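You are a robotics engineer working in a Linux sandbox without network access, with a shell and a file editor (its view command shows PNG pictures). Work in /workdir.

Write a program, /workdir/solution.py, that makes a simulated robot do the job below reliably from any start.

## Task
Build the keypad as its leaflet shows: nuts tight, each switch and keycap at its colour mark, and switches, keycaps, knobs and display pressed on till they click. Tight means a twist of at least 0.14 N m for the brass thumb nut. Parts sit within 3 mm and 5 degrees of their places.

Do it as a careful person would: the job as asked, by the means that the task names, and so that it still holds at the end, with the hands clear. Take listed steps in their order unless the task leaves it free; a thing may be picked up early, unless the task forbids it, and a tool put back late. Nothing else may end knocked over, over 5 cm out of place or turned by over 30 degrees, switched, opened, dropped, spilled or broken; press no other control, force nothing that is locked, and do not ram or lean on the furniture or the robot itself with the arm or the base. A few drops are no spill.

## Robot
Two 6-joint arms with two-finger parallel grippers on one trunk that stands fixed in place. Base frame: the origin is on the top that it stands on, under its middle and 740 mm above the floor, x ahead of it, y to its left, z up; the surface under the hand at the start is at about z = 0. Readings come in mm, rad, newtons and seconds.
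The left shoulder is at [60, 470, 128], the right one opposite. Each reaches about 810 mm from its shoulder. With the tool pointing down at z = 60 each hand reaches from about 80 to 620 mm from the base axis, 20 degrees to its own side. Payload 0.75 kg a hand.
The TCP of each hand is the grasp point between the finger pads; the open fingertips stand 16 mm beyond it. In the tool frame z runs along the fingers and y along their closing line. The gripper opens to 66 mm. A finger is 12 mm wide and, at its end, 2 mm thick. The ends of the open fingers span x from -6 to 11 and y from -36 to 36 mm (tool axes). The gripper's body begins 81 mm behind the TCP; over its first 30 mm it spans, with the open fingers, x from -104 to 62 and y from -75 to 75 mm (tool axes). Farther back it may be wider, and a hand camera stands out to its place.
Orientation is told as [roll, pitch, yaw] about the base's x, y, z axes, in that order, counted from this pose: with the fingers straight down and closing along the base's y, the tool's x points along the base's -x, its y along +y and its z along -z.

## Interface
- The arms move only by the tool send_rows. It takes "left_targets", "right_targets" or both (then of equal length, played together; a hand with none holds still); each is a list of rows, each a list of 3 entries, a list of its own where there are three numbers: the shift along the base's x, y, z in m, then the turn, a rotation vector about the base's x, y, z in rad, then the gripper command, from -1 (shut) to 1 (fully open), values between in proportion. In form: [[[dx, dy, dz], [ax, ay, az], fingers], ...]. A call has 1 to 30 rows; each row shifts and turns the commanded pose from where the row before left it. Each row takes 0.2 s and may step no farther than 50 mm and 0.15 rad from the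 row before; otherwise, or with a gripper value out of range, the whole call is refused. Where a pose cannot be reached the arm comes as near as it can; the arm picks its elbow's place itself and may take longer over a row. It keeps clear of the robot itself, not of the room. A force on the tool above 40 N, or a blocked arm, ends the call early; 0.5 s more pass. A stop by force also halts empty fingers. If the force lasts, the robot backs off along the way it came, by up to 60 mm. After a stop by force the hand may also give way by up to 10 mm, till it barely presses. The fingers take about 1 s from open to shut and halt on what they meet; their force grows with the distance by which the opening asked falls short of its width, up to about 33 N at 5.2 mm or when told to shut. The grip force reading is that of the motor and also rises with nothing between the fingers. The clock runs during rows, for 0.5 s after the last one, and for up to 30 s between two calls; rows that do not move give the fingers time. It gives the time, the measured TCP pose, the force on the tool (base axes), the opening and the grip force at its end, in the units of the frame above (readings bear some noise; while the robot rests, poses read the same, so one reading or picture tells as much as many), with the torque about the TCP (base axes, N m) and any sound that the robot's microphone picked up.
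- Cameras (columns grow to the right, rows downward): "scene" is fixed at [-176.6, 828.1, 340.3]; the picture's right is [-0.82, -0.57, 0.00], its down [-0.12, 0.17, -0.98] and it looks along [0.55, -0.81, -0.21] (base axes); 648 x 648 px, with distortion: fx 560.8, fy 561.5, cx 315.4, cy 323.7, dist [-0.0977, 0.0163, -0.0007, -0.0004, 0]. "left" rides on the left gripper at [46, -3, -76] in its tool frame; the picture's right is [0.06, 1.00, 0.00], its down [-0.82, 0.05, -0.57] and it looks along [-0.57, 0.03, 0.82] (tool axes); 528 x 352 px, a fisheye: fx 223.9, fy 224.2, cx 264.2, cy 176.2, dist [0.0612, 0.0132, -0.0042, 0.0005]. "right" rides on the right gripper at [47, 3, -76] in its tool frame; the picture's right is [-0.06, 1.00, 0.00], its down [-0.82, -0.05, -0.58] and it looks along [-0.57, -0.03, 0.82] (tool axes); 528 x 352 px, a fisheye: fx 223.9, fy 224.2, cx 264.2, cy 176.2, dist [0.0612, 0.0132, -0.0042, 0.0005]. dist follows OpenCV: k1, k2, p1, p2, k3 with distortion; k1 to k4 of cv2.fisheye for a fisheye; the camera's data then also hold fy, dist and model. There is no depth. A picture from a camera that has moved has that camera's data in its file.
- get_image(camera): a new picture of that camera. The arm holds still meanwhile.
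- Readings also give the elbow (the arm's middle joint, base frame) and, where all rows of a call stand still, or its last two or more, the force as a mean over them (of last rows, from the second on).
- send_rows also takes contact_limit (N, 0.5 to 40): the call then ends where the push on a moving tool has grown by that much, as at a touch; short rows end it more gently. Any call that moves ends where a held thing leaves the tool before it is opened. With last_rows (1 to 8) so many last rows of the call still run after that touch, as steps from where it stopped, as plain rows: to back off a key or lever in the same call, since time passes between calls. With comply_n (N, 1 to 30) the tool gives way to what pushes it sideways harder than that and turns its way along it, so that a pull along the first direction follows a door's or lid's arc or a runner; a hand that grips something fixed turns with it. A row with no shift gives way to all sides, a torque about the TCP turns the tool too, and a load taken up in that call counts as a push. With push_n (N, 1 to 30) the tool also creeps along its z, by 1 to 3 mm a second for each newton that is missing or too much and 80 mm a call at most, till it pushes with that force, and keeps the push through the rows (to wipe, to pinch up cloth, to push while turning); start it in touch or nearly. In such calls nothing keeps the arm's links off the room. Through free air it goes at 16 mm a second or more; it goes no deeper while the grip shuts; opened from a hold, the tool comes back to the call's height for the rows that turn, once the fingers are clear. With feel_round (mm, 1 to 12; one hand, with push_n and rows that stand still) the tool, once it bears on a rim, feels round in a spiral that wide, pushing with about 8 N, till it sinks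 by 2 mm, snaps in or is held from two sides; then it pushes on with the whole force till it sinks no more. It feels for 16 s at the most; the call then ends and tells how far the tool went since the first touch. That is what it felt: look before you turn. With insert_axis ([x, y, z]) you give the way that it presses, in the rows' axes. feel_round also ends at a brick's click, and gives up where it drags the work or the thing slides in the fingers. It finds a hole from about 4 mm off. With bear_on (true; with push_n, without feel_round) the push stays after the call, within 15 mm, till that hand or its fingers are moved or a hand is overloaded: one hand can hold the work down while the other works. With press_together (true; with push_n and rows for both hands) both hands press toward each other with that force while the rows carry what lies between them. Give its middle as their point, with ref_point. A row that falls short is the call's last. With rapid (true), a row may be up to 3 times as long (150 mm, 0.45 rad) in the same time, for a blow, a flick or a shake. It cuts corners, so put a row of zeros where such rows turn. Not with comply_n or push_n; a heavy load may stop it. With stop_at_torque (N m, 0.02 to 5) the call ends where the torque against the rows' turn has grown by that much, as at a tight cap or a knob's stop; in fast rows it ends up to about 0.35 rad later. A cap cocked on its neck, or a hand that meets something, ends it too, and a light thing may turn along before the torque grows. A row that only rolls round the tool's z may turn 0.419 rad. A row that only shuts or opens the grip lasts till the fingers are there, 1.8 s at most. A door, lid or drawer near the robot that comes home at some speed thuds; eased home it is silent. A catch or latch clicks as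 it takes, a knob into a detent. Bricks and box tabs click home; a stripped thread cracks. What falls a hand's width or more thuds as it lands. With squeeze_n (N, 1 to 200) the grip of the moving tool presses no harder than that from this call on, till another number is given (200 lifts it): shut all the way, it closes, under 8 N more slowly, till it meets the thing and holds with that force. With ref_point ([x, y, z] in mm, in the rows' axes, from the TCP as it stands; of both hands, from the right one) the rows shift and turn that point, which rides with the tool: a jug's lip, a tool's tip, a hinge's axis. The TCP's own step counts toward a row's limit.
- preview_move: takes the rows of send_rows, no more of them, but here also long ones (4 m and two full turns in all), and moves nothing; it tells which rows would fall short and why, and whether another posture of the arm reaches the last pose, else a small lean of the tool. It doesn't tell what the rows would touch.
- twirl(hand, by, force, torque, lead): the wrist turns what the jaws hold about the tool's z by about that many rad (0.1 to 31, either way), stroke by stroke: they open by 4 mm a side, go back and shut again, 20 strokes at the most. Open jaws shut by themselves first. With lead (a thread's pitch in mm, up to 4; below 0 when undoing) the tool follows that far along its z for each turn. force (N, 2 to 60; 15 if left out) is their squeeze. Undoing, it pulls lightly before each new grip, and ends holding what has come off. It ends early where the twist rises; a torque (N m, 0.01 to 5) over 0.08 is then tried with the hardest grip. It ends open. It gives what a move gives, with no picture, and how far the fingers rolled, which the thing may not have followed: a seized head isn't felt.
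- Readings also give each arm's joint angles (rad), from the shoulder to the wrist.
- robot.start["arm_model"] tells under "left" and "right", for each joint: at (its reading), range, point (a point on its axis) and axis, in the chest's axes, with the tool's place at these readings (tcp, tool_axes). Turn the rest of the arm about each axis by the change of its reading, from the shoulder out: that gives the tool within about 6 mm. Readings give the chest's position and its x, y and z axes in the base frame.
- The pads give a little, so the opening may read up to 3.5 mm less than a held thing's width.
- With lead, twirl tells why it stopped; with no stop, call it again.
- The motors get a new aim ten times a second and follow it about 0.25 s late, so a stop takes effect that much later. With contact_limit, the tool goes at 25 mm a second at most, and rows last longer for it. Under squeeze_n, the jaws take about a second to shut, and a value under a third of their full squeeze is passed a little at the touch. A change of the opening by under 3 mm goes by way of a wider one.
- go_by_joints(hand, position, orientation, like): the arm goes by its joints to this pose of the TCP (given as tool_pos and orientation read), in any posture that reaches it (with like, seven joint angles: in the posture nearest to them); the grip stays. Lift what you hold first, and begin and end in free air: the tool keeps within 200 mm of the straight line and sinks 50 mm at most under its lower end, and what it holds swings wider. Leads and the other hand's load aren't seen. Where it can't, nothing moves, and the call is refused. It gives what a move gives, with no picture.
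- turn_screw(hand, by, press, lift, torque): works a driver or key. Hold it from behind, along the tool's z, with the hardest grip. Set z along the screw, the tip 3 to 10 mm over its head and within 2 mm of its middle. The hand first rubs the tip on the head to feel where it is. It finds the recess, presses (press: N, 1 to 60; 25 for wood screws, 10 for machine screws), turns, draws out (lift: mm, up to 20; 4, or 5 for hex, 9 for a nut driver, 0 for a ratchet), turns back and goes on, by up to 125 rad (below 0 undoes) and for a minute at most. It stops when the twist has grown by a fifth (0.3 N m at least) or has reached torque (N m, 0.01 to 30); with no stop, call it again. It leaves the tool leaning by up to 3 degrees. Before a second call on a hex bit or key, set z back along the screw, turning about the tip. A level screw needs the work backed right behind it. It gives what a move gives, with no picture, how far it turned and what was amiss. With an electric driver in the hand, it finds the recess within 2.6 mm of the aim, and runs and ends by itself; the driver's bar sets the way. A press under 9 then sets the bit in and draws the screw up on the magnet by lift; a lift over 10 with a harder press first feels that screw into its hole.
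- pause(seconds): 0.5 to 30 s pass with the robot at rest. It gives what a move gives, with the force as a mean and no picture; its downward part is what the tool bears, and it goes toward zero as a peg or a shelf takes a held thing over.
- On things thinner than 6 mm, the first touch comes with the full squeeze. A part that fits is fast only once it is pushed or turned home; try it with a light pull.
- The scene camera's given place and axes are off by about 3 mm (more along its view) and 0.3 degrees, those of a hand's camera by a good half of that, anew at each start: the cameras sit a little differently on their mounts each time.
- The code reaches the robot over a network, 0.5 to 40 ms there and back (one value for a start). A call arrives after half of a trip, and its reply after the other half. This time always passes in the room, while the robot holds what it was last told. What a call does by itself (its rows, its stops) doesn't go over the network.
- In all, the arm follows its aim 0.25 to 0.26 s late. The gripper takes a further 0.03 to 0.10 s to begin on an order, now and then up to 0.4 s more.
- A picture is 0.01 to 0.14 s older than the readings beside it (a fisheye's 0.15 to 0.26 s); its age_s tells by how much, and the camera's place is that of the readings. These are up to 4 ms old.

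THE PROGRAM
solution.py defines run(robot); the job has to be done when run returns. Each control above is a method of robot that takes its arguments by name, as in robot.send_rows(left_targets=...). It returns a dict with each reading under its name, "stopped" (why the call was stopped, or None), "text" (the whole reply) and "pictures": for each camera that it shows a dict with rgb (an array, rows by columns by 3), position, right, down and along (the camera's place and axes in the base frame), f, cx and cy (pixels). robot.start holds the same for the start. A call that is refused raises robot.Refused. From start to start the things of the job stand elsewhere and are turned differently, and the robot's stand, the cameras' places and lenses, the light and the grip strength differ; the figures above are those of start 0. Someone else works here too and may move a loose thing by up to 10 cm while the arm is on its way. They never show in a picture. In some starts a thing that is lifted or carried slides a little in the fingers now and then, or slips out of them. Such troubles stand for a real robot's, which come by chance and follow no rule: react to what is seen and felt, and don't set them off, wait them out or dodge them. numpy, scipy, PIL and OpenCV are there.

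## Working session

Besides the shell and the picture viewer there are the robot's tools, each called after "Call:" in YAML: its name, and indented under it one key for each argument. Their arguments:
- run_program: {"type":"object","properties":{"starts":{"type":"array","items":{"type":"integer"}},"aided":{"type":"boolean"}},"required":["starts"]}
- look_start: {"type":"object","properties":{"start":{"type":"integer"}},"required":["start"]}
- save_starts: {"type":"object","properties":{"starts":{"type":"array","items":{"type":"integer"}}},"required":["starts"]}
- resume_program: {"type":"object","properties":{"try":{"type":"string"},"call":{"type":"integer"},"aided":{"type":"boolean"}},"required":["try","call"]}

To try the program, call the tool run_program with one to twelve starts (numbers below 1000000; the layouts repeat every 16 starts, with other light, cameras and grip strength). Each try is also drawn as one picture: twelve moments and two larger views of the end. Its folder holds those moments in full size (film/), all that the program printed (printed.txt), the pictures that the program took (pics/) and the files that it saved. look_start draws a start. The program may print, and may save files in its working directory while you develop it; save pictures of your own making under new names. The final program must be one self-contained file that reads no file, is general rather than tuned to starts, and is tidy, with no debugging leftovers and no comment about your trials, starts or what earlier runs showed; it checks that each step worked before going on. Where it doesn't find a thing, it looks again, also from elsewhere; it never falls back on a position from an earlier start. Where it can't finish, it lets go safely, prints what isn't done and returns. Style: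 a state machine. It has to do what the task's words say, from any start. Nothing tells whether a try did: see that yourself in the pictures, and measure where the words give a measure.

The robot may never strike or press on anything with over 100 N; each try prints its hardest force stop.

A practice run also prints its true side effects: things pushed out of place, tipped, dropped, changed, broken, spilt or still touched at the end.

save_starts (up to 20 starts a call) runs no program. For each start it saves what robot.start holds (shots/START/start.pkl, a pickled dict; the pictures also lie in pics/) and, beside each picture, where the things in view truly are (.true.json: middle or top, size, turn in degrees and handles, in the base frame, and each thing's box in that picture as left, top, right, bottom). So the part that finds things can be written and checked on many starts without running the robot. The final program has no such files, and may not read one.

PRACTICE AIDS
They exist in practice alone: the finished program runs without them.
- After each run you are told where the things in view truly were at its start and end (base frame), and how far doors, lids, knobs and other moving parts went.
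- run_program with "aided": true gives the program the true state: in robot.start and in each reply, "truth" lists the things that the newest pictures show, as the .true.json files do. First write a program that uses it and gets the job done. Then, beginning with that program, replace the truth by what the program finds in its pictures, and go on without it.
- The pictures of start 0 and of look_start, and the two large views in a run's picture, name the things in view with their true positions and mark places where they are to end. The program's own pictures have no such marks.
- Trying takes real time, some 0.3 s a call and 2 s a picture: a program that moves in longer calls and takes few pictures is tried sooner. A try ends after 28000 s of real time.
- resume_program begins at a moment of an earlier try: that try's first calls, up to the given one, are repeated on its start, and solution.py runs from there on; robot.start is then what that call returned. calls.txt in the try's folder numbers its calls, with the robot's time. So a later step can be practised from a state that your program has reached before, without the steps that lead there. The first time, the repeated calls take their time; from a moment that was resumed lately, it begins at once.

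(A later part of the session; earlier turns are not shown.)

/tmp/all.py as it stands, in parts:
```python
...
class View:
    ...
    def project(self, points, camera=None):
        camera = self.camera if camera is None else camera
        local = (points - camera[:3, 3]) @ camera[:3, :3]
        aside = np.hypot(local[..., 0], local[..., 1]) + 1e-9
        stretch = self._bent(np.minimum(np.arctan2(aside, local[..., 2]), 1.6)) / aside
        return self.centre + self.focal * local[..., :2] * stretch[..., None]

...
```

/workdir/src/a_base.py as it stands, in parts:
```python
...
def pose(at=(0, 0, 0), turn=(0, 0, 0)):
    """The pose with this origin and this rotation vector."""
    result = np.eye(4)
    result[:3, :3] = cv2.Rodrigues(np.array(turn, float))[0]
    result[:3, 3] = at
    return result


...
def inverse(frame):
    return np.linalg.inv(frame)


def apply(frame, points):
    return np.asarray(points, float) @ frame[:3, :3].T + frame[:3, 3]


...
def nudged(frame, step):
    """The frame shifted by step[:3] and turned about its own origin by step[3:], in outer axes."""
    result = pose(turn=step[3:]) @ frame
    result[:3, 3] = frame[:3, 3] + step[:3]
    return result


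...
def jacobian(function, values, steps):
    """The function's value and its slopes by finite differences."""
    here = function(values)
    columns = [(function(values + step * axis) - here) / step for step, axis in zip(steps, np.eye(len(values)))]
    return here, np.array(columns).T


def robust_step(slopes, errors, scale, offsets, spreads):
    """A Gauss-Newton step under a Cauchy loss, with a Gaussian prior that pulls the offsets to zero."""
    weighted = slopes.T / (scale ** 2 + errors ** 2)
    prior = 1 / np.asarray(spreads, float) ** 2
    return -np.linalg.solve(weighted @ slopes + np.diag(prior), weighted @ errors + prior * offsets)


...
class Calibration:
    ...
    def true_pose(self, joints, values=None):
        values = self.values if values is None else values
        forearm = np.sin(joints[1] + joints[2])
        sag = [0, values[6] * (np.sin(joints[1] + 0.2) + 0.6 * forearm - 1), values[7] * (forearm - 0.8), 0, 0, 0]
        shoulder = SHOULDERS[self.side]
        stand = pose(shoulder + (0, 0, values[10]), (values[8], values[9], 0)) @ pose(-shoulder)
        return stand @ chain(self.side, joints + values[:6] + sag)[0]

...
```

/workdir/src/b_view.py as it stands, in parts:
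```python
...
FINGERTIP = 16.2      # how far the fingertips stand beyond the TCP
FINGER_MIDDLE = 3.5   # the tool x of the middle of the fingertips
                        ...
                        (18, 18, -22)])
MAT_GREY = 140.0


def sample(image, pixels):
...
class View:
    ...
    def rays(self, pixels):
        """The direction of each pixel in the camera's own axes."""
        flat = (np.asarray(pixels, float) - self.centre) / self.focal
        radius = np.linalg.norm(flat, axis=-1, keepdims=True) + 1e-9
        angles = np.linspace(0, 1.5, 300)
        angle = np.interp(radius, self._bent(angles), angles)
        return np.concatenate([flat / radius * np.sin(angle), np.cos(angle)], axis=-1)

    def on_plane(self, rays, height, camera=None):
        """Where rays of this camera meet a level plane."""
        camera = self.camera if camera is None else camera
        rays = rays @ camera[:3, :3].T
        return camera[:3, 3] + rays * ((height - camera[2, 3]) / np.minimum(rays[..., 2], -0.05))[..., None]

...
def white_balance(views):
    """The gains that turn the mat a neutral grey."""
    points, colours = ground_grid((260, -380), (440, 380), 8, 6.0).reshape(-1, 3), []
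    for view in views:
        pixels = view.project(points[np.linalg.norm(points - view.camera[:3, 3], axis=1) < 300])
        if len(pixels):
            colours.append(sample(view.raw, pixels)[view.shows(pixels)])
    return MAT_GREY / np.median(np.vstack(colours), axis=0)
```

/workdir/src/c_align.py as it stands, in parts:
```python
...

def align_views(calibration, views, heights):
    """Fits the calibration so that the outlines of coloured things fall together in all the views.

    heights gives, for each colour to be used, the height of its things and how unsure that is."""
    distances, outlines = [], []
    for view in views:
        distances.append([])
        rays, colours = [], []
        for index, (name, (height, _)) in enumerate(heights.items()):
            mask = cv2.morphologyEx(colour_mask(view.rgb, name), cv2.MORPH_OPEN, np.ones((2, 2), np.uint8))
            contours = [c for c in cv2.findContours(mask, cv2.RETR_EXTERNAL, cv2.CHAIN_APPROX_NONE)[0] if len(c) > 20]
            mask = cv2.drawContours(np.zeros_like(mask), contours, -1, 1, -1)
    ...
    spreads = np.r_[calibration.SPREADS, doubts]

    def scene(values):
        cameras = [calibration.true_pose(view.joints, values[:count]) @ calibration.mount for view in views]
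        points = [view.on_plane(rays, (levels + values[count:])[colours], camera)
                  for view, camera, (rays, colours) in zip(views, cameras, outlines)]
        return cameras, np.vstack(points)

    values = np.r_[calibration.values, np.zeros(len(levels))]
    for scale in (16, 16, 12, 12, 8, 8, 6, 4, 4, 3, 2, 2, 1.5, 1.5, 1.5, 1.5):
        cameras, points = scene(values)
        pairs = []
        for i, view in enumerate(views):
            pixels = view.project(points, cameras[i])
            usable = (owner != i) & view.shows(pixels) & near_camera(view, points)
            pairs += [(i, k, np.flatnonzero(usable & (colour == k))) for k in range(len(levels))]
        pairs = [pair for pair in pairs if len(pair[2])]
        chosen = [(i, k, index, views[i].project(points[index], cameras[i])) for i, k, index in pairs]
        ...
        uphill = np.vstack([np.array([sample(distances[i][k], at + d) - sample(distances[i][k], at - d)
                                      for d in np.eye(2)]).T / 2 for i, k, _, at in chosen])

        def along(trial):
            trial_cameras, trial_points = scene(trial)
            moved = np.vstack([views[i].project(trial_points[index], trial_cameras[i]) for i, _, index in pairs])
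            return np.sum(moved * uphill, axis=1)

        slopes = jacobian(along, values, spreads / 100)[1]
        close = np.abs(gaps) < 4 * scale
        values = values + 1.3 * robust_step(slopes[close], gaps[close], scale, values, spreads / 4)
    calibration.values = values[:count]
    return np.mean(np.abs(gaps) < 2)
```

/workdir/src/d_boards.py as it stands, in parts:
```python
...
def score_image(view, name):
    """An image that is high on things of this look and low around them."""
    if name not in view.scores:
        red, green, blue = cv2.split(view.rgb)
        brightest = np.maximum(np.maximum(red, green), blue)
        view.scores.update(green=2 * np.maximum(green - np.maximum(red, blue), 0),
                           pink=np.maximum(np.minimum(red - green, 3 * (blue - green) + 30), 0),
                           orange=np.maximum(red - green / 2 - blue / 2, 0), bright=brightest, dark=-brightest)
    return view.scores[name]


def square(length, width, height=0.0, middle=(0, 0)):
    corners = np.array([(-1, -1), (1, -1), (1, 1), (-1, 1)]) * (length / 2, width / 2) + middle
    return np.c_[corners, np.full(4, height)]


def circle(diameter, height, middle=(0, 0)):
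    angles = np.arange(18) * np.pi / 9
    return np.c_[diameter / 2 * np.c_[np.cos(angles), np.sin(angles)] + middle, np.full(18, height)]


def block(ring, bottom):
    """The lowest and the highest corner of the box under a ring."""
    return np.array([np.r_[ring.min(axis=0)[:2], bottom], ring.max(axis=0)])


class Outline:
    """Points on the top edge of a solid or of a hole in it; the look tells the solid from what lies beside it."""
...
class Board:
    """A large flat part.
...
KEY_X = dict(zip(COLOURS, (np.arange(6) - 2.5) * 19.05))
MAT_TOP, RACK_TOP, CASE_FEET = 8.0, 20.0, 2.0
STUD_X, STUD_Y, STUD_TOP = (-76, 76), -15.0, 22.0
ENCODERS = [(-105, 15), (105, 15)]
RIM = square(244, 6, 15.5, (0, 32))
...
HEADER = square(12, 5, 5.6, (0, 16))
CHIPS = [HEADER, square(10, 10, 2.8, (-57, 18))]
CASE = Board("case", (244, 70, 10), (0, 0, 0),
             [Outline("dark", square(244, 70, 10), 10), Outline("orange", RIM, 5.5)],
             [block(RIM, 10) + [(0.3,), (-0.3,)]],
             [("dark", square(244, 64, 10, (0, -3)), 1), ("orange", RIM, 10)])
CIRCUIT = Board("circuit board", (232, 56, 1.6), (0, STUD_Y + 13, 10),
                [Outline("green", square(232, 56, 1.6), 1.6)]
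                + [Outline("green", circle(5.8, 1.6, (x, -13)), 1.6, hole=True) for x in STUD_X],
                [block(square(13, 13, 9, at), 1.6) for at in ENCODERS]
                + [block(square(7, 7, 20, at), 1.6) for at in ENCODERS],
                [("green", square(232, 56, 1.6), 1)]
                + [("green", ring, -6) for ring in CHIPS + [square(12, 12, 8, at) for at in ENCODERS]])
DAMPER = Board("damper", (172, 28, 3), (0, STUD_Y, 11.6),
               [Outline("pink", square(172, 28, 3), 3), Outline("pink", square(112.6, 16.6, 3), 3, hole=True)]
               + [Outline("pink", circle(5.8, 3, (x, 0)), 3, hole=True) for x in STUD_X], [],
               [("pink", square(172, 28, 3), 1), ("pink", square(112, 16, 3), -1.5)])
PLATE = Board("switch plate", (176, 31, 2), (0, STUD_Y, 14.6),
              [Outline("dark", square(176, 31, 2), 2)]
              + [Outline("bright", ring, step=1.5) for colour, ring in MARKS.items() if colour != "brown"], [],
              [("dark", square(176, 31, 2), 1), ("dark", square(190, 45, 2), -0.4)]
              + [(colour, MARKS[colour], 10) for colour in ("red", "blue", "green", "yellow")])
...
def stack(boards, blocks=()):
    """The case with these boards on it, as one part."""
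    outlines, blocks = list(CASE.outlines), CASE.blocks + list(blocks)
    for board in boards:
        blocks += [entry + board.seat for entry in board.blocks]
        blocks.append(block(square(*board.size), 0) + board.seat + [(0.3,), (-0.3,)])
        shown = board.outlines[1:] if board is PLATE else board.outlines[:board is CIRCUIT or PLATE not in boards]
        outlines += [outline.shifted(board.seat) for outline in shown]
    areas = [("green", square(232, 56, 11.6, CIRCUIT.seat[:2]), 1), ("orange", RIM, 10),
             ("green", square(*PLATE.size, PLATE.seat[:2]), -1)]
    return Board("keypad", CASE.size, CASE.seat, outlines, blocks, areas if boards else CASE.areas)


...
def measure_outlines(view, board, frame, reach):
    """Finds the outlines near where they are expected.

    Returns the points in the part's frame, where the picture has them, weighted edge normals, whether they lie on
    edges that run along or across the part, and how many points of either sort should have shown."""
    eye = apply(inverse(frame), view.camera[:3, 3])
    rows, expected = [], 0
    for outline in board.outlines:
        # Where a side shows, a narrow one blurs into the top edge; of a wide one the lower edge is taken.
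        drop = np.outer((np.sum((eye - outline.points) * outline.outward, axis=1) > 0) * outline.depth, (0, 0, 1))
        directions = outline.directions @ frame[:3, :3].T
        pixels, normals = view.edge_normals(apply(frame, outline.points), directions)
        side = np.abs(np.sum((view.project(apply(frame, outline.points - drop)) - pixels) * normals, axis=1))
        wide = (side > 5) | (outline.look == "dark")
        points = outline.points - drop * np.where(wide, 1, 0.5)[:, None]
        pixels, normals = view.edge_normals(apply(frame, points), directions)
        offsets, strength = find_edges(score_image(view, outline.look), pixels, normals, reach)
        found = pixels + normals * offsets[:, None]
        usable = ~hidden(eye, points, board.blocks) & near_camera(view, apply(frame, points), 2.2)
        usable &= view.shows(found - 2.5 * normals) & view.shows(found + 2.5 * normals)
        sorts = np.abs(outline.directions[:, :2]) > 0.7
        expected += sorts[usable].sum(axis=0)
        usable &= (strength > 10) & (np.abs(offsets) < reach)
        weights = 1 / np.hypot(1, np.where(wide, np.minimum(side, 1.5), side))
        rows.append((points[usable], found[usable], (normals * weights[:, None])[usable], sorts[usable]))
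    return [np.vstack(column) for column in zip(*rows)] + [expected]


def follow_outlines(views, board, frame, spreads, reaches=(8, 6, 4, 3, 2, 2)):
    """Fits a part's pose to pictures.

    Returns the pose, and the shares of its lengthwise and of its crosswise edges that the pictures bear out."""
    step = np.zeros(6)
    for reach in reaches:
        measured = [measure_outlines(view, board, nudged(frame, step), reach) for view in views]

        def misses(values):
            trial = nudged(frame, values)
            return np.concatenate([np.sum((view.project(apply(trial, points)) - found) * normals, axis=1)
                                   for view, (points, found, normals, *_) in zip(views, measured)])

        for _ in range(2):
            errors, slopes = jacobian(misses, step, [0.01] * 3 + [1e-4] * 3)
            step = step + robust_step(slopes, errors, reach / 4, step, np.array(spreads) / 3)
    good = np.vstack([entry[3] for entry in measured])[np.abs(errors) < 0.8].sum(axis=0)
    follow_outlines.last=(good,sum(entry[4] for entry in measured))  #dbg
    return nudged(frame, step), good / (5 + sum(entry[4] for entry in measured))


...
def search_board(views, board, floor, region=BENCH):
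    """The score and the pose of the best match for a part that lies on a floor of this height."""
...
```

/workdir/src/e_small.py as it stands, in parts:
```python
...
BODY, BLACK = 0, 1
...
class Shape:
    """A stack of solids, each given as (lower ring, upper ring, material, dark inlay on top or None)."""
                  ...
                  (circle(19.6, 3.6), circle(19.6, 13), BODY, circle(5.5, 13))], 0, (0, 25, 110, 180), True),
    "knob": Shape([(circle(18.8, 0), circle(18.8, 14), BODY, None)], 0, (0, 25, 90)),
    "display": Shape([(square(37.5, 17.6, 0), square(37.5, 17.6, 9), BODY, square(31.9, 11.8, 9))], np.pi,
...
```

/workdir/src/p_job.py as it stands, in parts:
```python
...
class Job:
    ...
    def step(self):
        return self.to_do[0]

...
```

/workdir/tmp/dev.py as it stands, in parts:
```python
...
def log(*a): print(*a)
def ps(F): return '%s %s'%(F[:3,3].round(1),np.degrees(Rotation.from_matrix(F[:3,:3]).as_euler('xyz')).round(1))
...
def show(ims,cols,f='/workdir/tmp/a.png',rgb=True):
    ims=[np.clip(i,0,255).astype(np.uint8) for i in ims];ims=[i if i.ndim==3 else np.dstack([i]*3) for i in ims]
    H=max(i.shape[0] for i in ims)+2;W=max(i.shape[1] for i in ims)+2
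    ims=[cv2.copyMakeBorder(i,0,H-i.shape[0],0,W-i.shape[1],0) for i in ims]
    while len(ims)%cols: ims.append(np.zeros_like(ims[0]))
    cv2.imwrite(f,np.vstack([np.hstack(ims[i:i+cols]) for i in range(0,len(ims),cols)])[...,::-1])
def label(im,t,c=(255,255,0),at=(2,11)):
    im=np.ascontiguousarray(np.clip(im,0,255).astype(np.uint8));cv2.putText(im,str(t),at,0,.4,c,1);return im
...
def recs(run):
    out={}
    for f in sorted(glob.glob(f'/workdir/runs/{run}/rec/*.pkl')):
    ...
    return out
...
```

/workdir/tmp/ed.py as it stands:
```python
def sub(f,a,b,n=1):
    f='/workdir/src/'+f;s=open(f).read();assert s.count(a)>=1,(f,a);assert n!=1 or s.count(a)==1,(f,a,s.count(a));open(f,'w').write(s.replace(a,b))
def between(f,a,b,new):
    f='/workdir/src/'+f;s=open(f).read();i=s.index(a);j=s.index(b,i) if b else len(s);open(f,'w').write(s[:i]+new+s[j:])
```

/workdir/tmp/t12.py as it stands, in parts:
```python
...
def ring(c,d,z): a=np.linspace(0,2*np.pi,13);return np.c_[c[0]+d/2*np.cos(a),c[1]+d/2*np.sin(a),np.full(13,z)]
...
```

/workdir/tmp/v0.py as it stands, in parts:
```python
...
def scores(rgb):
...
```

```bash
cd /workdir
cat > tmp/e1.py <<'E'
exec(open('tmp/ed.py').read())
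# --- base
sub('a_base.py','''def robust_step(slopes, errors, scale, offsets, spreads):
    """A Gauss-Newton step under a Cauchy loss, with a Gaussian prior that pulls the offsets to zero."""
    weighted = slopes.T / (scale ** 2 + errors ** 2)''','''def robust_step(slopes, errors, scale, offsets, spreads, trust=1):
    """A Gauss-Newton step under a Cauchy loss, with a Gaussian prior that pulls the offsets to zero."""
    weighted = slopes.T * trust / (scale ** 2 + errors ** 2)''')
sub('b_view.py','MAT_GREY = 140.0\n','MAT_GREY = 140.0\nMAT_TOP = 8.0\n')
sub('b_view.py','(440, 380), 8, 6.0)','(440, 380), MAT_TOP, 6.0)')
# --- align
sub('c_align.py','''def align_views(calibration, views, heights):
    """Fits the calibration so that the outlines of coloured things fall together in all the views.

    heights gives, for each colour to be used, the height of its things and how unsure that is."""''','''def align_views(calibration, views, heights, touches):
    """Fits the calibration so that the outlines of coloured things fall together in all the views.

    heights gives, for each colour to be used, the height of its things and how unsure that is; touches are the
    joint angles at which the fingertips bore on the mat."""''')
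between('c_align.py','''        slopes = jacobian(along, values''',None,'''        misses, tip_slopes = jacobian(above_mat, values, spreads / 100)
        slopes = np.vstack([jacobian(along, values, spreads / 100)[1], tip_slopes])
        errors = np.r_[gaps, misses]
        trust = np.r_[np.abs(gaps) < 4 * scale, np.full(len(touches), 1000)]
        values = values + 1.3 * robust_step(slopes, errors, scale, values, spreads / 4, trust)
    log('  aligned',calibration.side,'%.2f'%np.mean(np.abs(gaps)<2),np.degrees(values[:10]).round(2),values[10:].round(1),'touches',above_mat(np.r_[calibration.values,levels]).round(1),'->',above_mat(values).round(1))  #dbg
    calibration.values = values[:count]
''')
sub('c_align.py','''    values = np.r_[calibration.values, np.zeros(len(levels))]
''','''    def above_mat(values):
        tools = [calibration.true_pose(joints, values[:count]) for joints in touches]
        return np.array([apply(tool, (FINGER_MIDDLE, 0, FINGERTIP))[2] - MAT_TOP for tool in tools])

    values = np.r_[calibration.values, np.zeros(len(levels))]
''')
# --- boards
sub('d_boards.py','MAT_TOP, RACK_TOP, CASE_FEET = 8.0, 20.0, 2.0','RACK_TOP, CASE_FEET = 20.0, 2.0')
sub('d_boards.py','''        view.scores.update(green=2 * np.maximum(green - np.maximum(red, blue), 0),
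                           pink=''','''        greenness = 2 * np.maximum(green - np.maximum(red, blue), 0)
        view.scores.update(green=greenness, plain=-greenness,
                           pink=''')
between('d_boards.py','CHIPS = [','CASE = Board','''COMPONENTS = [HEADER, square(10, 10, 2.8, (-57, 18))] + [square(12, 12, 8.1, at) for at in ENCODERS]
INSET = np.array([(0.3,), (-0.3,)])     # keeps a block from hiding its own outline
''')
sub('d_boards.py','[block(RIM, 10) + [(0.3,), (-0.3,)]]','[block(RIM, 10) + INSET]')
sub('d_boards.py','board.seat + [(0.3,), (-0.3,)])','board.seat + INSET)')
between('d_boards.py','CIRCUIT = Board','DAMPER = Board','''CIRCUIT = Board("circuit board", (232, 56, 1.6), (0, STUD_Y + 13, 10),
                [Outline("green", square(232, 56, 1.6), 1.6)]
                + [Outline("plain", ring, ring[0, 2] - 1.6, step=2.0) for ring in COMPONENTS]
                + [Outline("green", circle(5.8, 1.6, (x, -13)), 1.6, hole=True) for x in STUD_X],
                [block(ring, 1) + INSET for ring in COMPONENTS] + [block(square(7, 7, 20, at), 2) for at in ENCODERS],
                [("green", square(232, 56, 1.6), 1)] + [("green", ring, -6) for ring in COMPONENTS])
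''')
sub('d_boards.py','''        shown = board.outlines[1:] if board is PLATE else board.outlines[:board is CIRCUIT or PLATE not in boards]
''','''        shown = {CIRCUIT: board.outlines[:-2], DAMPER: board.outlines[:PLATE not in boards], PLATE: board.outlines[1:]}[board]
''')
sub('d_boards.py','(outline.look == "dark")','(outline.look in ("dark", "plain"))')
sub('d_boards.py','''    """Fits a part's pose to pictures.

    Returns the pose,''','''    """Fits a part's pose to pictures; spreads tells how far it may be off, in the part's own axes.

    Returns the pose,''')
sub('d_boards.py','''    step = np.zeros(6)
    for reach in reaches:
        measured = [measure_outlines(view, board, nudged(frame, step), reach) for view in views]

        def misses(values):
            trial = nudged(frame, values)
''','''    step = np.zeros(6)
    for reach in reaches:
        measured = [measure_outlines(view, board, frame @ pose(step[:3], step[3:]), reach) for view in views]

        def misses(values):
            trial = frame @ pose(values[:3], values[3:])
''')
sub('d_boards.py','return nudged(frame, step), good','return frame @ pose(step[:3], step[3:]), good')
sub('e_small.py','''    "knob": Shape([(circle(18.8, 0), circle(18.8, 14), BODY, None)], 0, (0, 25, 90)),''','''    "knob": Shape([(circle(20, 0), circle(20, 12.8), BODY, None),
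                   (circle(20, 12.8), circle(17.6, 14), BODY, None)], 0, (0, 25, 90), True),''')
E
python3 tmp/e1.py; cat > tmp/v1.py <<'E'
exec(open('/workdir/tmp/dev.py').read())
import re
# residuals of the component outlines against a fit of the board's own edge
R={}
for st in (2,4,5,7,9,13,15):
    V=recs(f'027_start{st}');L=open(f'/workdir/runs/027_start{st}/log.txt').read()
    for v in V.values():
        if v.tag in('check_board circuit board',):
            B=copy(CIRCUIT);B.outlines=CIRCUIT.outlines[:1]+CIRCUIT.outlines[-2:]
            best=None
            F=search_board([v],CIRCUIT,20,v.tool[:2,3]+[[-170],[170]])[1]
            F,sh=follow_outlines([v],B,F,(8,8,10,.05,.03,.05),(12,8,6,4,3,2,2));G,sh2=follow_outlines([v],CIRCUIT,F,(8,8,10,.05,.03,.05))
            print(st,v.n,ps(F),sh,'with',ps(inverse(F)@G),sh2)
            if min(sh)<.5: continue
            for i,o in enumerate(CIRCUIT.outlines[1:5]):
                C=copy(CIRCUIT);C.outlines=[o];pts,found,nrm,sorts,exp=measure_outlines(v,C,F,4)
                if not len(pts): continue
                P=apply(inverse(F),np.array([v.on_plane(v.rays(f),apply(F,p)[2]) for f,p in zip(found,pts)]))
                c=o.ring.mean(0)
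                for ax in (0,1):
                    for sg in (-1,1):
                        m=sorts[:,1-ax]&((pts[:,ax]-c[ax])*sg>0)
                        if m.sum()>1 and np.linalg.norm(apply(F,c)-v.camera[:3,3])<190: R.setdefault((i,ax,sg),[]).append(round(float(np.median((P-pts)[m,ax])*sg),1))
for k in sorted(R): print(k,R[k])
E
python3 tmp/v1.py
```

```text
2 129 [326.5 -16.3  18.7] [ -0.2  -0.  -34.6] [0.96 0.77] with [ 0. -0. -0.] [ 0.5 -0.   0. ] [0.86 0.7 ]
4 394 [321.6  22.8  20.2] [-0.1  0.5 -9.7] [0.91 0.74] with [ 0. -0. -0.] [ 0.1 -0.  -0. ] [0.83 0.66]
5 110 [273.5 -16.6  17.6] [ -0.8  -0.2 136.9] [0.95 0.75] with [-0. -0. -0.] [-0.1 -0.   0. ] [0.89 0.69]
7 200 [319.  -15.8  18.9] [  0.3  -0.3 -30.4] [0.95 0.79] with [ 0.  -0.  -0.1] [ 0.1 -0.  -0. ] [0.91 0.72]
9 148 [337.5   4.3  20.4] [  0.1   0.  150.3] [0.94 0.7 ] with [-0.  -0.  -0.1] [-0.1 -0.   0. ] [0.86 0.67]
13 206 [307.2   2.1  19.7] [ -0.5  -0.4 151.9] [0.94 0.77] with [-0. -0. -0.] [ 0.1 -0.   0. ] [0.87 0.7 ]
15 308 [299.8 -16.2  18.7] [ -0.2   0.3 -32.2] [0.95 0.72] with [-0.  -0.  -0.1] [ 0.2 -0.   0. ] [0.86 0.7 ]
(0, 0, -1) [-0.5, -0.6, 0.3, -0.2, -0.3, 0.8, -0.1]
(0, 0, 1) [0.8, 0.1, -0.1, -0.3, 0.2, -0.4, -0.0]
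(0, 1, -1) [-0.1, -0.5, -0.3, -0.3, -0.3, -0.2, -0.2]
(0, 1, 1) [-0.0, -0.5, -0.1, -0.3, -0.2, -0.2, -0.3]
(1, 0, -1) [-0.3, -0.1, -0.1, -0.1]
(1, 0, 1) [-0.0, -0.4, -0.3, -0.4]
(1, 1, -1) [-0.0, -0.0, -0.1, -0.0]
(1, 1, 1) [-0.1, -0.3, -0.2, -0.2]
(2, 0, -1) [-0.8, -0.9, -0.8, -1.1]
(2, 0, 1) [-1.0, 1.1, 1.1, 1.1]
(2, 1, -1) [1.0, 0.7, 0.5, 0.8]
(2, 1, 1) [-0.6, -1.3]
(3, 0, -1) [1.1, 1.1, 0.9]
(3, 0, 1) [-1.1, -1.3, -1.4]
(3, 1, -1) [0.7, 0.7, 0.9]
(3, 1, 1) [-1.2, -1.2]
```

```bash
cd /workdir; cat > tmp/v1.py <<'E'
exec(open('/workdir/tmp/dev.py').read())
ims=[]
for st in (2,4,5,7,9,13,15):
    V=recs(f'027_start{st}')
    for v in V.values():
        if v.tag in('check_board circuit board',):
            F=search_board([v],CIRCUIT,20,v.tool[:2,3]+[[-170],[170]])[1]
            F,sh=follow_outlines([v],CIRCUIT,F,(8,8,10,.05,.03,.05),(12,8,6,4,3,2,2))
            e=min(ENCODERS,key=lambda e:np.linalg.norm(apply(F,(*e,8))-v.camera[:3,3]))
            print(st,e,apply(inverse(F),v.camera[:3,3]).round())
            for z in (8.1,19):
                g=np.stack(np.meshgrid(np.arange(-10,10,.1),-np.arange(-10,10,.1)),-1)+e
                im=np.clip(cv2.remap(v.rgb,v.project(apply(F,np.dstack([g,np.full(g.shape[:2],z)]))).astype(np.float32),None,cv2.INTER_CUBIC),0,255).astype(np.uint8)
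                c=np.array([100-10*np.sign(e[0]),110]).astype(int)
                if z<10: cv2.rectangle(im,tuple(c-60),tuple(c+60),(255,0,0),1)
                else: cv2.circle(im,tuple(c),30,(255,0,0),1)
                ims.append(label(im,f'{st} {e} z{z}'))
show(ims[::2]+ims[1::2],7)
E
python3 tmp/v1.py
```

```text
2 (-105, 15) [-117.   -1.  116.]
4 (-105, 15) [-117.   -2.  116.]
5 (105, 15) [111.  -2. 111.]
7 (-105, 15) [-113.   -4.  110.]
9 (105, 15) [114.   1. 111.]
13 (105, 15) [117.   1. 113.]
15 (-105, 15) [-114.    0.  109.]
```

View /workdir/tmp/a.png

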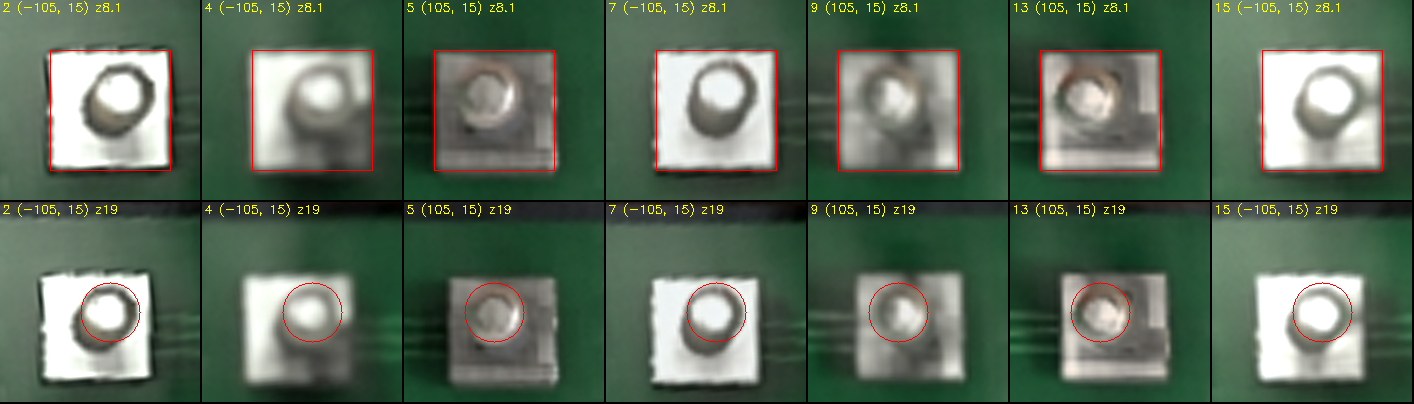

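```bash
cd /workdir; wc -l src/*; cat src/a_base.py; cat src/b_view.py
```

```text
   160 src/a_base.py
   165 src/b_view.py
    91 src/c_align.py
   204 src/d_boards.py
   208 src/e_small.py
   239 src/f_find.py
   279 src/m_arm.py
    60 src/n_survey.py
   140 src/o_plan.py
   647 src/p_job.py
  2193 total
"""Builds the keypad: boards onto the case, nuts, switches, keycaps, display and knobs.

Lengths are in mm, angles in rad, poses are 4 x 4 matrices. A part's own frame has its origin in
the middle of its underside, x along the key row (red to yellow) and y toward the orange rim.
"""
from collections import namedtuple
from copy import copy
from itertools import product, takewhile

import cv2
import numpy as np
from scipy.spatial.transform import Rotation
from scipy.special import ndtri
from scipy.stats import theilslopes

cv2.setNumThreads(1)


# ---------------------------------------------------------------- poses

def pose(at=(0, 0, 0), turn=(0, 0, 0)):
    """The pose with this origin and this rotation vector."""
    result = np.eye(4)
    result[:3, :3] = cv2.Rodrigues(np.array(turn, float))[0]
    result[:3, 3] = at
    return result


def level(at, yaw=0.0):
    return pose(at, (0, 0, yaw))


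def hand_down(at, yaw=0.0):
    """The tool pose with the fingers straight down."""
    return level(at, yaw) @ np.diag([-1.0, 1.0, -1.0, 1.0])


def inverse(frame):
    return np.linalg.inv(frame)


def apply(frame, points):
    return np.asarray(points, float) @ frame[:3, :3].T + frame[:3, 3]


def turn_of(frame):
    return Rotation.from_matrix(frame[:3, :3]).as_rotvec()


def yaw_of(frame):
    return np.arctan2(frame[1, 0], frame[0, 0])


def tilt_of(frame):
    return np.arccos(np.clip(frame[2, 2], -1, 1))


def wrap(angle, period=2 * np.pi):
    return (angle + period / 2) % period - period / 2


def nudged(frame, step):
    """The frame shifted by step[:3] and turned about its own origin by step[3:], in outer axes."""
    result = pose(turn=step[3:]) @ frame
    result[:3, 3] = frame[:3, 3] + step[:3]
    return result


def step_to(start, goal):
    """The step that nudges start into goal."""
    return np.r_[goal[:3, 3] - start[:3, 3], turn_of(goal @ inverse(start))]


def unit(vectors):
    return vectors / (np.linalg.norm(vectors, axis=-1, keepdims=True) + 1e-12)


def first(entry):
    return entry[0]


def jacobian(function, values, steps):
    """The function's value and its slopes by finite differences."""
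    here = function(values)
    columns = [(function(values + step * axis) - here) / step for step, axis in zip(steps, np.eye(len(values)))]
    return here, np.array(columns).T


def robust_step(slopes, errors, scale, offsets, spreads, trust=1):
    """A Gauss-Newton step under a Cauchy loss, with a Gaussian prior that pulls the offsets to zero."""
    weighted = slopes.T * trust / (scale ** 2 + errors ** 2)
    prior = 1 / np.asarray(spreads, float) ** 2
    return -np.linalg.solve(weighted @ slopes + np.diag(prior), weighted @ errors + prior * offsets)


# ---------------------------------------------------------------- arm geometry

SHOULDERS = {"left": np.array([60.0, 470.0, 128.0]), "right": np.array([60.0, -470.0, 128.0])}
LINKS = [((0, 0, 0), 2), ((0, 0, 0), 1), ((59.55, 0, 300), 1), ((0, 0, 300), 2), ((0, 0, 0), 1), ((0, 0, 0), 2)]
WRIST_TO_TCP = 199.8
MOUNTS = {"left": pose((46.5, -2.8, -76.48), np.radians([-28.10, -26.45, 83.61])),
          "right": pose((46.42, 2.8, -76.28), np.radians([-26.89, -28.56, 90.22]))}


def chain(side, joints):
    """The tool's pose, and the axis and place of each joint."""
    frame, axes, places = pose(SHOULDERS[side]), [], []
    for angle, (offset, axis) in zip(joints, LINKS):
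        frame = frame @ pose(offset, angle * np.eye(3)[axis])
        axes.append(frame[:3, axis])
        places.append(frame[:3, 3])
    return frame @ pose((0, 0, WRIST_TO_TCP)), np.array(axes), np.array(places)


def joints_for(side, tool):
    """The joint angles of a tool pose with the elbow up, or None out of reach."""
    wrist = tool[:3, 3] - WRIST_TO_TCP * tool[:3, 2] - SHOULDERS[side]
    upper, lower, crook = np.hypot(59.55, 300), 300.0, np.arctan2(59.55, 300)
    span = np.linalg.norm(wrist)
    if not 60 < span < upper + lower:
        return None
    bend = np.arccos((span ** 2 - upper ** 2 - lower ** 2) / (2 * upper * lower))
    lean = np.arccos(wrist[2] / span) - np.arctan2(lower * np.sin(bend), upper + lower * np.cos(bend))
    swing = np.arctan2(wrist[1], wrist[0])
    rest = (inverse(level((0, 0, 0), swing) @ pose(turn=(0, lean + bend, 0))) @ tool)[:3, :3]
    return np.array([swing, lean - crook, bend + crook, np.arctan2(rest[1, 2], rest[0, 2]),
                     np.arccos(np.clip(rest[2, 2], -1, 1)), np.arctan2(rest[2, 1], -rest[2, 0])])


class Calibration:
    """How an arm's true pose differs from its readings, where its camera truly sits and how it blurs."""

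    # Joint offsets, sag of shoulder and elbow, lean and height of the stand.
    SPREADS = np.array([0.02, 0.02, 0.02, 0.05, 0.05, 0.05, 0.008, 0.008, 0.004, 0.004, 1.0])

    def __init__(self, side):
        self.side = side
        self.values = np.zeros(len(self.SPREADS))
        self.mount, self.blur = MOUNTS[side], 1.0

    def true_pose(self, joints, values=None):
        values = self.values if values is None else values
        forearm = np.sin(joints[1] + joints[2])
        sag = [0, values[6] * (np.sin(joints[1] + 0.2) + 0.6 * forearm - 1), values[7] * (forearm - 0.8), 0, 0, 0]
        shoulder = SHOULDERS[self.side]
        stand = pose(shoulder + (0, 0, values[10]), (values[8], values[9], 0)) @ pose(-shoulder)
        return stand @ chain(self.side, joints + values[:6] + sag)[0]

    def to_true(self, read):
        return self.true_pose(joints_for(self.side, read))

    def to_read(self, true):
        """The pose that the readings show when the tool is truly here, or None out of reach."""
        read = true
        for _ in range(6):
            joints = joints_for(self.side, read)
            if joints is None:
                return None
            read = read @ inverse(self.true_pose(joints)) @ true
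        return read


# ---------------------------------------------------------------- pictures

FINGERTIP = 16.2      # how far the fingertips stand beyond the TCP
FINGER_MIDDLE = 3.5   # the tool x of the middle of the fingertips
# The outline of the +y finger as its camera sees it, y counted from the pad.
FINGER_OUTLINE = np.array([(13.67, 13.44, -10), (8.46, 2, 16.16), (8.46, 0, 16.16), (-1.35, 0, 16.16),
                           (-23.81, 6.31, -45)])
FINGER_ROOT = np.array([(-25, 5, -62), (-30, 6, -80), (-30, 70, -80), (21, 70, -50), (20.5, 40, -35), (19, 14, -33),
                        (18, 18, -22)])
MAT_GREY = 140.0
MAT_TOP = 8.0


def sample(image, pixels):
    pixels = np.atleast_2d(pixels).astype(np.float32)
    grid = pixels if pixels.ndim == 3 else pixels[None]
    values = cv2.remap(image, grid, None, cv2.INTER_LINEAR, borderMode=cv2.BORDER_REPLICATE)
    return values if pixels.ndim == 3 else values[0]


def trace(corners, step=4.0, margin=0.0):
    """Points along a line through the corners, and the line's direction at each."""
    points, directions = [], []
    for start, end in zip(corners[:-1], corners[1:]):
        length = np.linalg.norm(end - start)
        if length > 2 * margin:
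            along = np.linspace(margin, length - margin, max(2, int(length / step)))
            points.append(start + np.outer(along / length, end - start))
            directions.append(np.tile((end - start) / length, (len(along), 1)))
    return np.vstack(points), np.vstack(directions)


def find_edges(score, pixels, normals, reach):
    """For each pixel: how far along its normal the score falls most steeply, and by how much."""
    steps = np.arange(-reach - 1.5, reach + 1.51, 0.5)
    profile = sample(score, pixels[:, None] + normals[:, None] * steps[None, :, None])
    fall, steps = profile[:, :-4] - profile[:, 4:], steps[2:-2]
    best = 1 + np.argmax((fall * (1 - 0.3 * (steps / reach) ** 2))[:, 1:-1], axis=1)
    before, peak, after = (fall[np.arange(len(pixels)), best + k] for k in (-1, 0, 1))
    shift = np.clip(0.5 * (before - after) / np.minimum(before - 2 * peak + after, -1e-6), -1, 1)
    return steps[best] + 0.5 * shift, peak


class View:
    """A picture of a hand camera, with the arm's joints and opening at that moment."""

    def __init__(self, picture, calibration, opening, gains=(1, 1, 1)):
        self.calibration, self.opening = calibration, opening
        self.raw = np.asarray(picture["rgb"], np.uint8)
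        self.focal = np.array([picture["f"], picture["fy"]])
        self.centre = np.array([picture["cx"], picture["cy"]])
        self.bend = np.array(picture["dist"][:4], float)
        camera = pose(picture["position"])
        camera[:3, :3] = Rotation.from_matrix(np.array([picture[k] for k in ("right", "down", "along")]).T).as_matrix()
        self.joints = joints_for(calibration.side, camera @ inverse(MOUNTS[calibration.side]))
        self.refresh(gains)

    def refresh(self, gains):
        """Takes over the white balance and the calibration as it now stands."""
        self.rgb = self.raw * np.asarray(gains, np.float32)
        self.tool = self.calibration.true_pose(self.joints)
        self.camera = self.tool @ self.calibration.mount
        self.blur = self.calibration.blur
        self.free = self._free_pixels()
        self.scores = {}

    def _free_pixels(self):
        """1 where the picture shows the room, 0 on the fingers and outside the lens."""
        free = np.zeros(self.raw.shape[:2], np.uint8)
        cv2.circle(free, tuple(int(c) for c in self.centre), 250, 1, -1)
        free[[0, 1, -2, -1]] = 0
        outline = np.vstack([FINGER_OUTLINE, FINGER_ROOT, FINGER_OUTLINE[:1]])
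        fingers = np.zeros_like(free)
        for sign in (1, -1):
            points = trace((outline + (0, self.opening / 2, 0)) * (1, sign, 1))[0]
            pixels = self.project(points, self.calibration.mount)
            cv2.fillPoly(fingers, [np.round(pixels * 8).astype(np.int32)], 1, shift=3)
        return (free & (1 - cv2.dilate(fingers, np.ones((3, 3), np.uint8)))).astype(np.float32)

    def blank(self, points, margin=3):
        """Leaves out the pixels of a thing in the hand."""
        hull = cv2.convexHull(np.round(self.project(points)).astype(np.int32))
        covered = cv2.fillConvexPoly(np.zeros(self.free.shape, np.uint8), hull, 1)
        self.free = self.free * (1 - cv2.dilate(covered, np.ones((2 * margin + 1, 2 * margin + 1), np.uint8)))

    def in_tool(self):
        """The same picture with the tool's frame for its world."""
        view = copy(self)
        view.tool, view.camera = np.eye(4), self.calibration.mount
        return view

    def _bent(self, angle):
        return angle * (1 + angle ** 2 * np.polyval(self.bend[::-1], angle ** 2))

    def project(self, points, camera=None):
        camera = self.camera if camera is None else camera
        local = (points - camera[:3, 3]) @ camera[:3, :3]
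        aside = np.hypot(local[..., 0], local[..., 1]) + 1e-9
        stretch = self._bent(np.minimum(np.arctan2(aside, local[..., 2]), 1.6)) / aside
        return self.centre + self.focal * local[..., :2] * stretch[..., None]

    def rays(self, pixels):
        """The direction of each pixel in the camera's own axes."""
        flat = (np.asarray(pixels, float) - self.centre) / self.focal
        radius = np.linalg.norm(flat, axis=-1, keepdims=True) + 1e-9
        angles = np.linspace(0, 1.5, 300)
        angle = np.interp(radius, self._bent(angles), angles)
        return np.concatenate([flat / radius * np.sin(angle), np.cos(angle)], axis=-1)

    def on_plane(self, rays, height, camera=None):
        """Where rays of this camera meet a level plane."""
        camera = self.camera if camera is None else camera
        rays = rays @ camera[:3, :3].T
        return camera[:3, 3] + rays * ((height - camera[2, 3]) / np.minimum(rays[..., 2], -0.05))[..., None]

    def shows(self, pixels):
        return sample(self.free, pixels) > 0.99

    def edge_normals(self, points, directions, camera=None):
        """The pixels of points on edges, and unit normals toward the right of each edge's run."""
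        pixels = self.project(points, camera)
        run = unit(self.project(points + 0.1 * directions, camera) - pixels)
        return pixels, np.c_[-run[:, 1], run[:, 0]]


def fit_mount(calibration, views):
    """Finds where the camera truly sits on the hand, and its blur, from the outline of the open fingers."""
    view = views[0]
    darkness = -np.percentile([v.raw.max(axis=2) for v in views], 60, axis=0).astype(np.float32)
    opening = np.mean([v.opening for v in views])
    points, directions = trace(FINGER_OUTLINE + (0, opening / 2, 0), step=1.5, margin=2.5)
    points, directions = np.vstack([points, points * (1, -1, 1)]), np.vstack([directions, directions * (-1, 1, -1)])
    nominal, shift = MOUNTS[calibration.side], np.zeros(6)
    for reach in (12, 12, 8, 5, 3, 2, 2):
        pixels, normals = view.edge_normals(points, directions, nudged(nominal, shift))
        offsets, strength = find_edges(darkness, pixels, normals, reach)
        found = pixels + normals * offsets[:, None]

        def errors(values):
            return np.sum((view.project(points, nudged(nominal, values)) - found) * normals, axis=1)[strength > 15]

        here, slopes = jacobian(errors, shift, [0.01] * 3 + [1e-4] * 3)
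        shift = shift + robust_step(slopes, here, reach / 3, shift, [1.7] * 3 + [0.002] * 3)
    calibration.mount = nudged(nominal, shift)
    contrast = sample(darkness, found - 4 * normals) - sample(darkness, found + 4 * normals)
    sharpness = np.median((strength / np.maximum(contrast, 1))[contrast > 40])
    calibration.blur = float(np.clip(1 / ndtri(0.5 + min(sharpness, 0.95) / 2) + 0.15, 0.7, 2.5))


def ground_grid(low, high, height, step):
    """A grid of points on a level plane; rows run along x, columns along y."""
    xs, ys = np.meshgrid(np.arange(low[0], high[0], step), np.arange(low[1], high[1], step), indexing="ij")
    return np.stack([xs, ys, np.full_like(xs, height, dtype=float)], axis=-1)


def white_balance(views):
    """The gains that turn the mat a neutral grey."""
    points, colours = ground_grid((260, -380), (440, 380), MAT_TOP, 6.0).reshape(-1, 3), []
    for view in views:
        pixels = view.project(points[np.linalg.norm(points - view.camera[:3, 3], axis=1) < 300])
        if len(pixels):
            colours.append(sample(view.raw, pixels)[view.shows(pixels)])
    return MAT_GREY / np.median(np.vstack(colours), axis=0)
```

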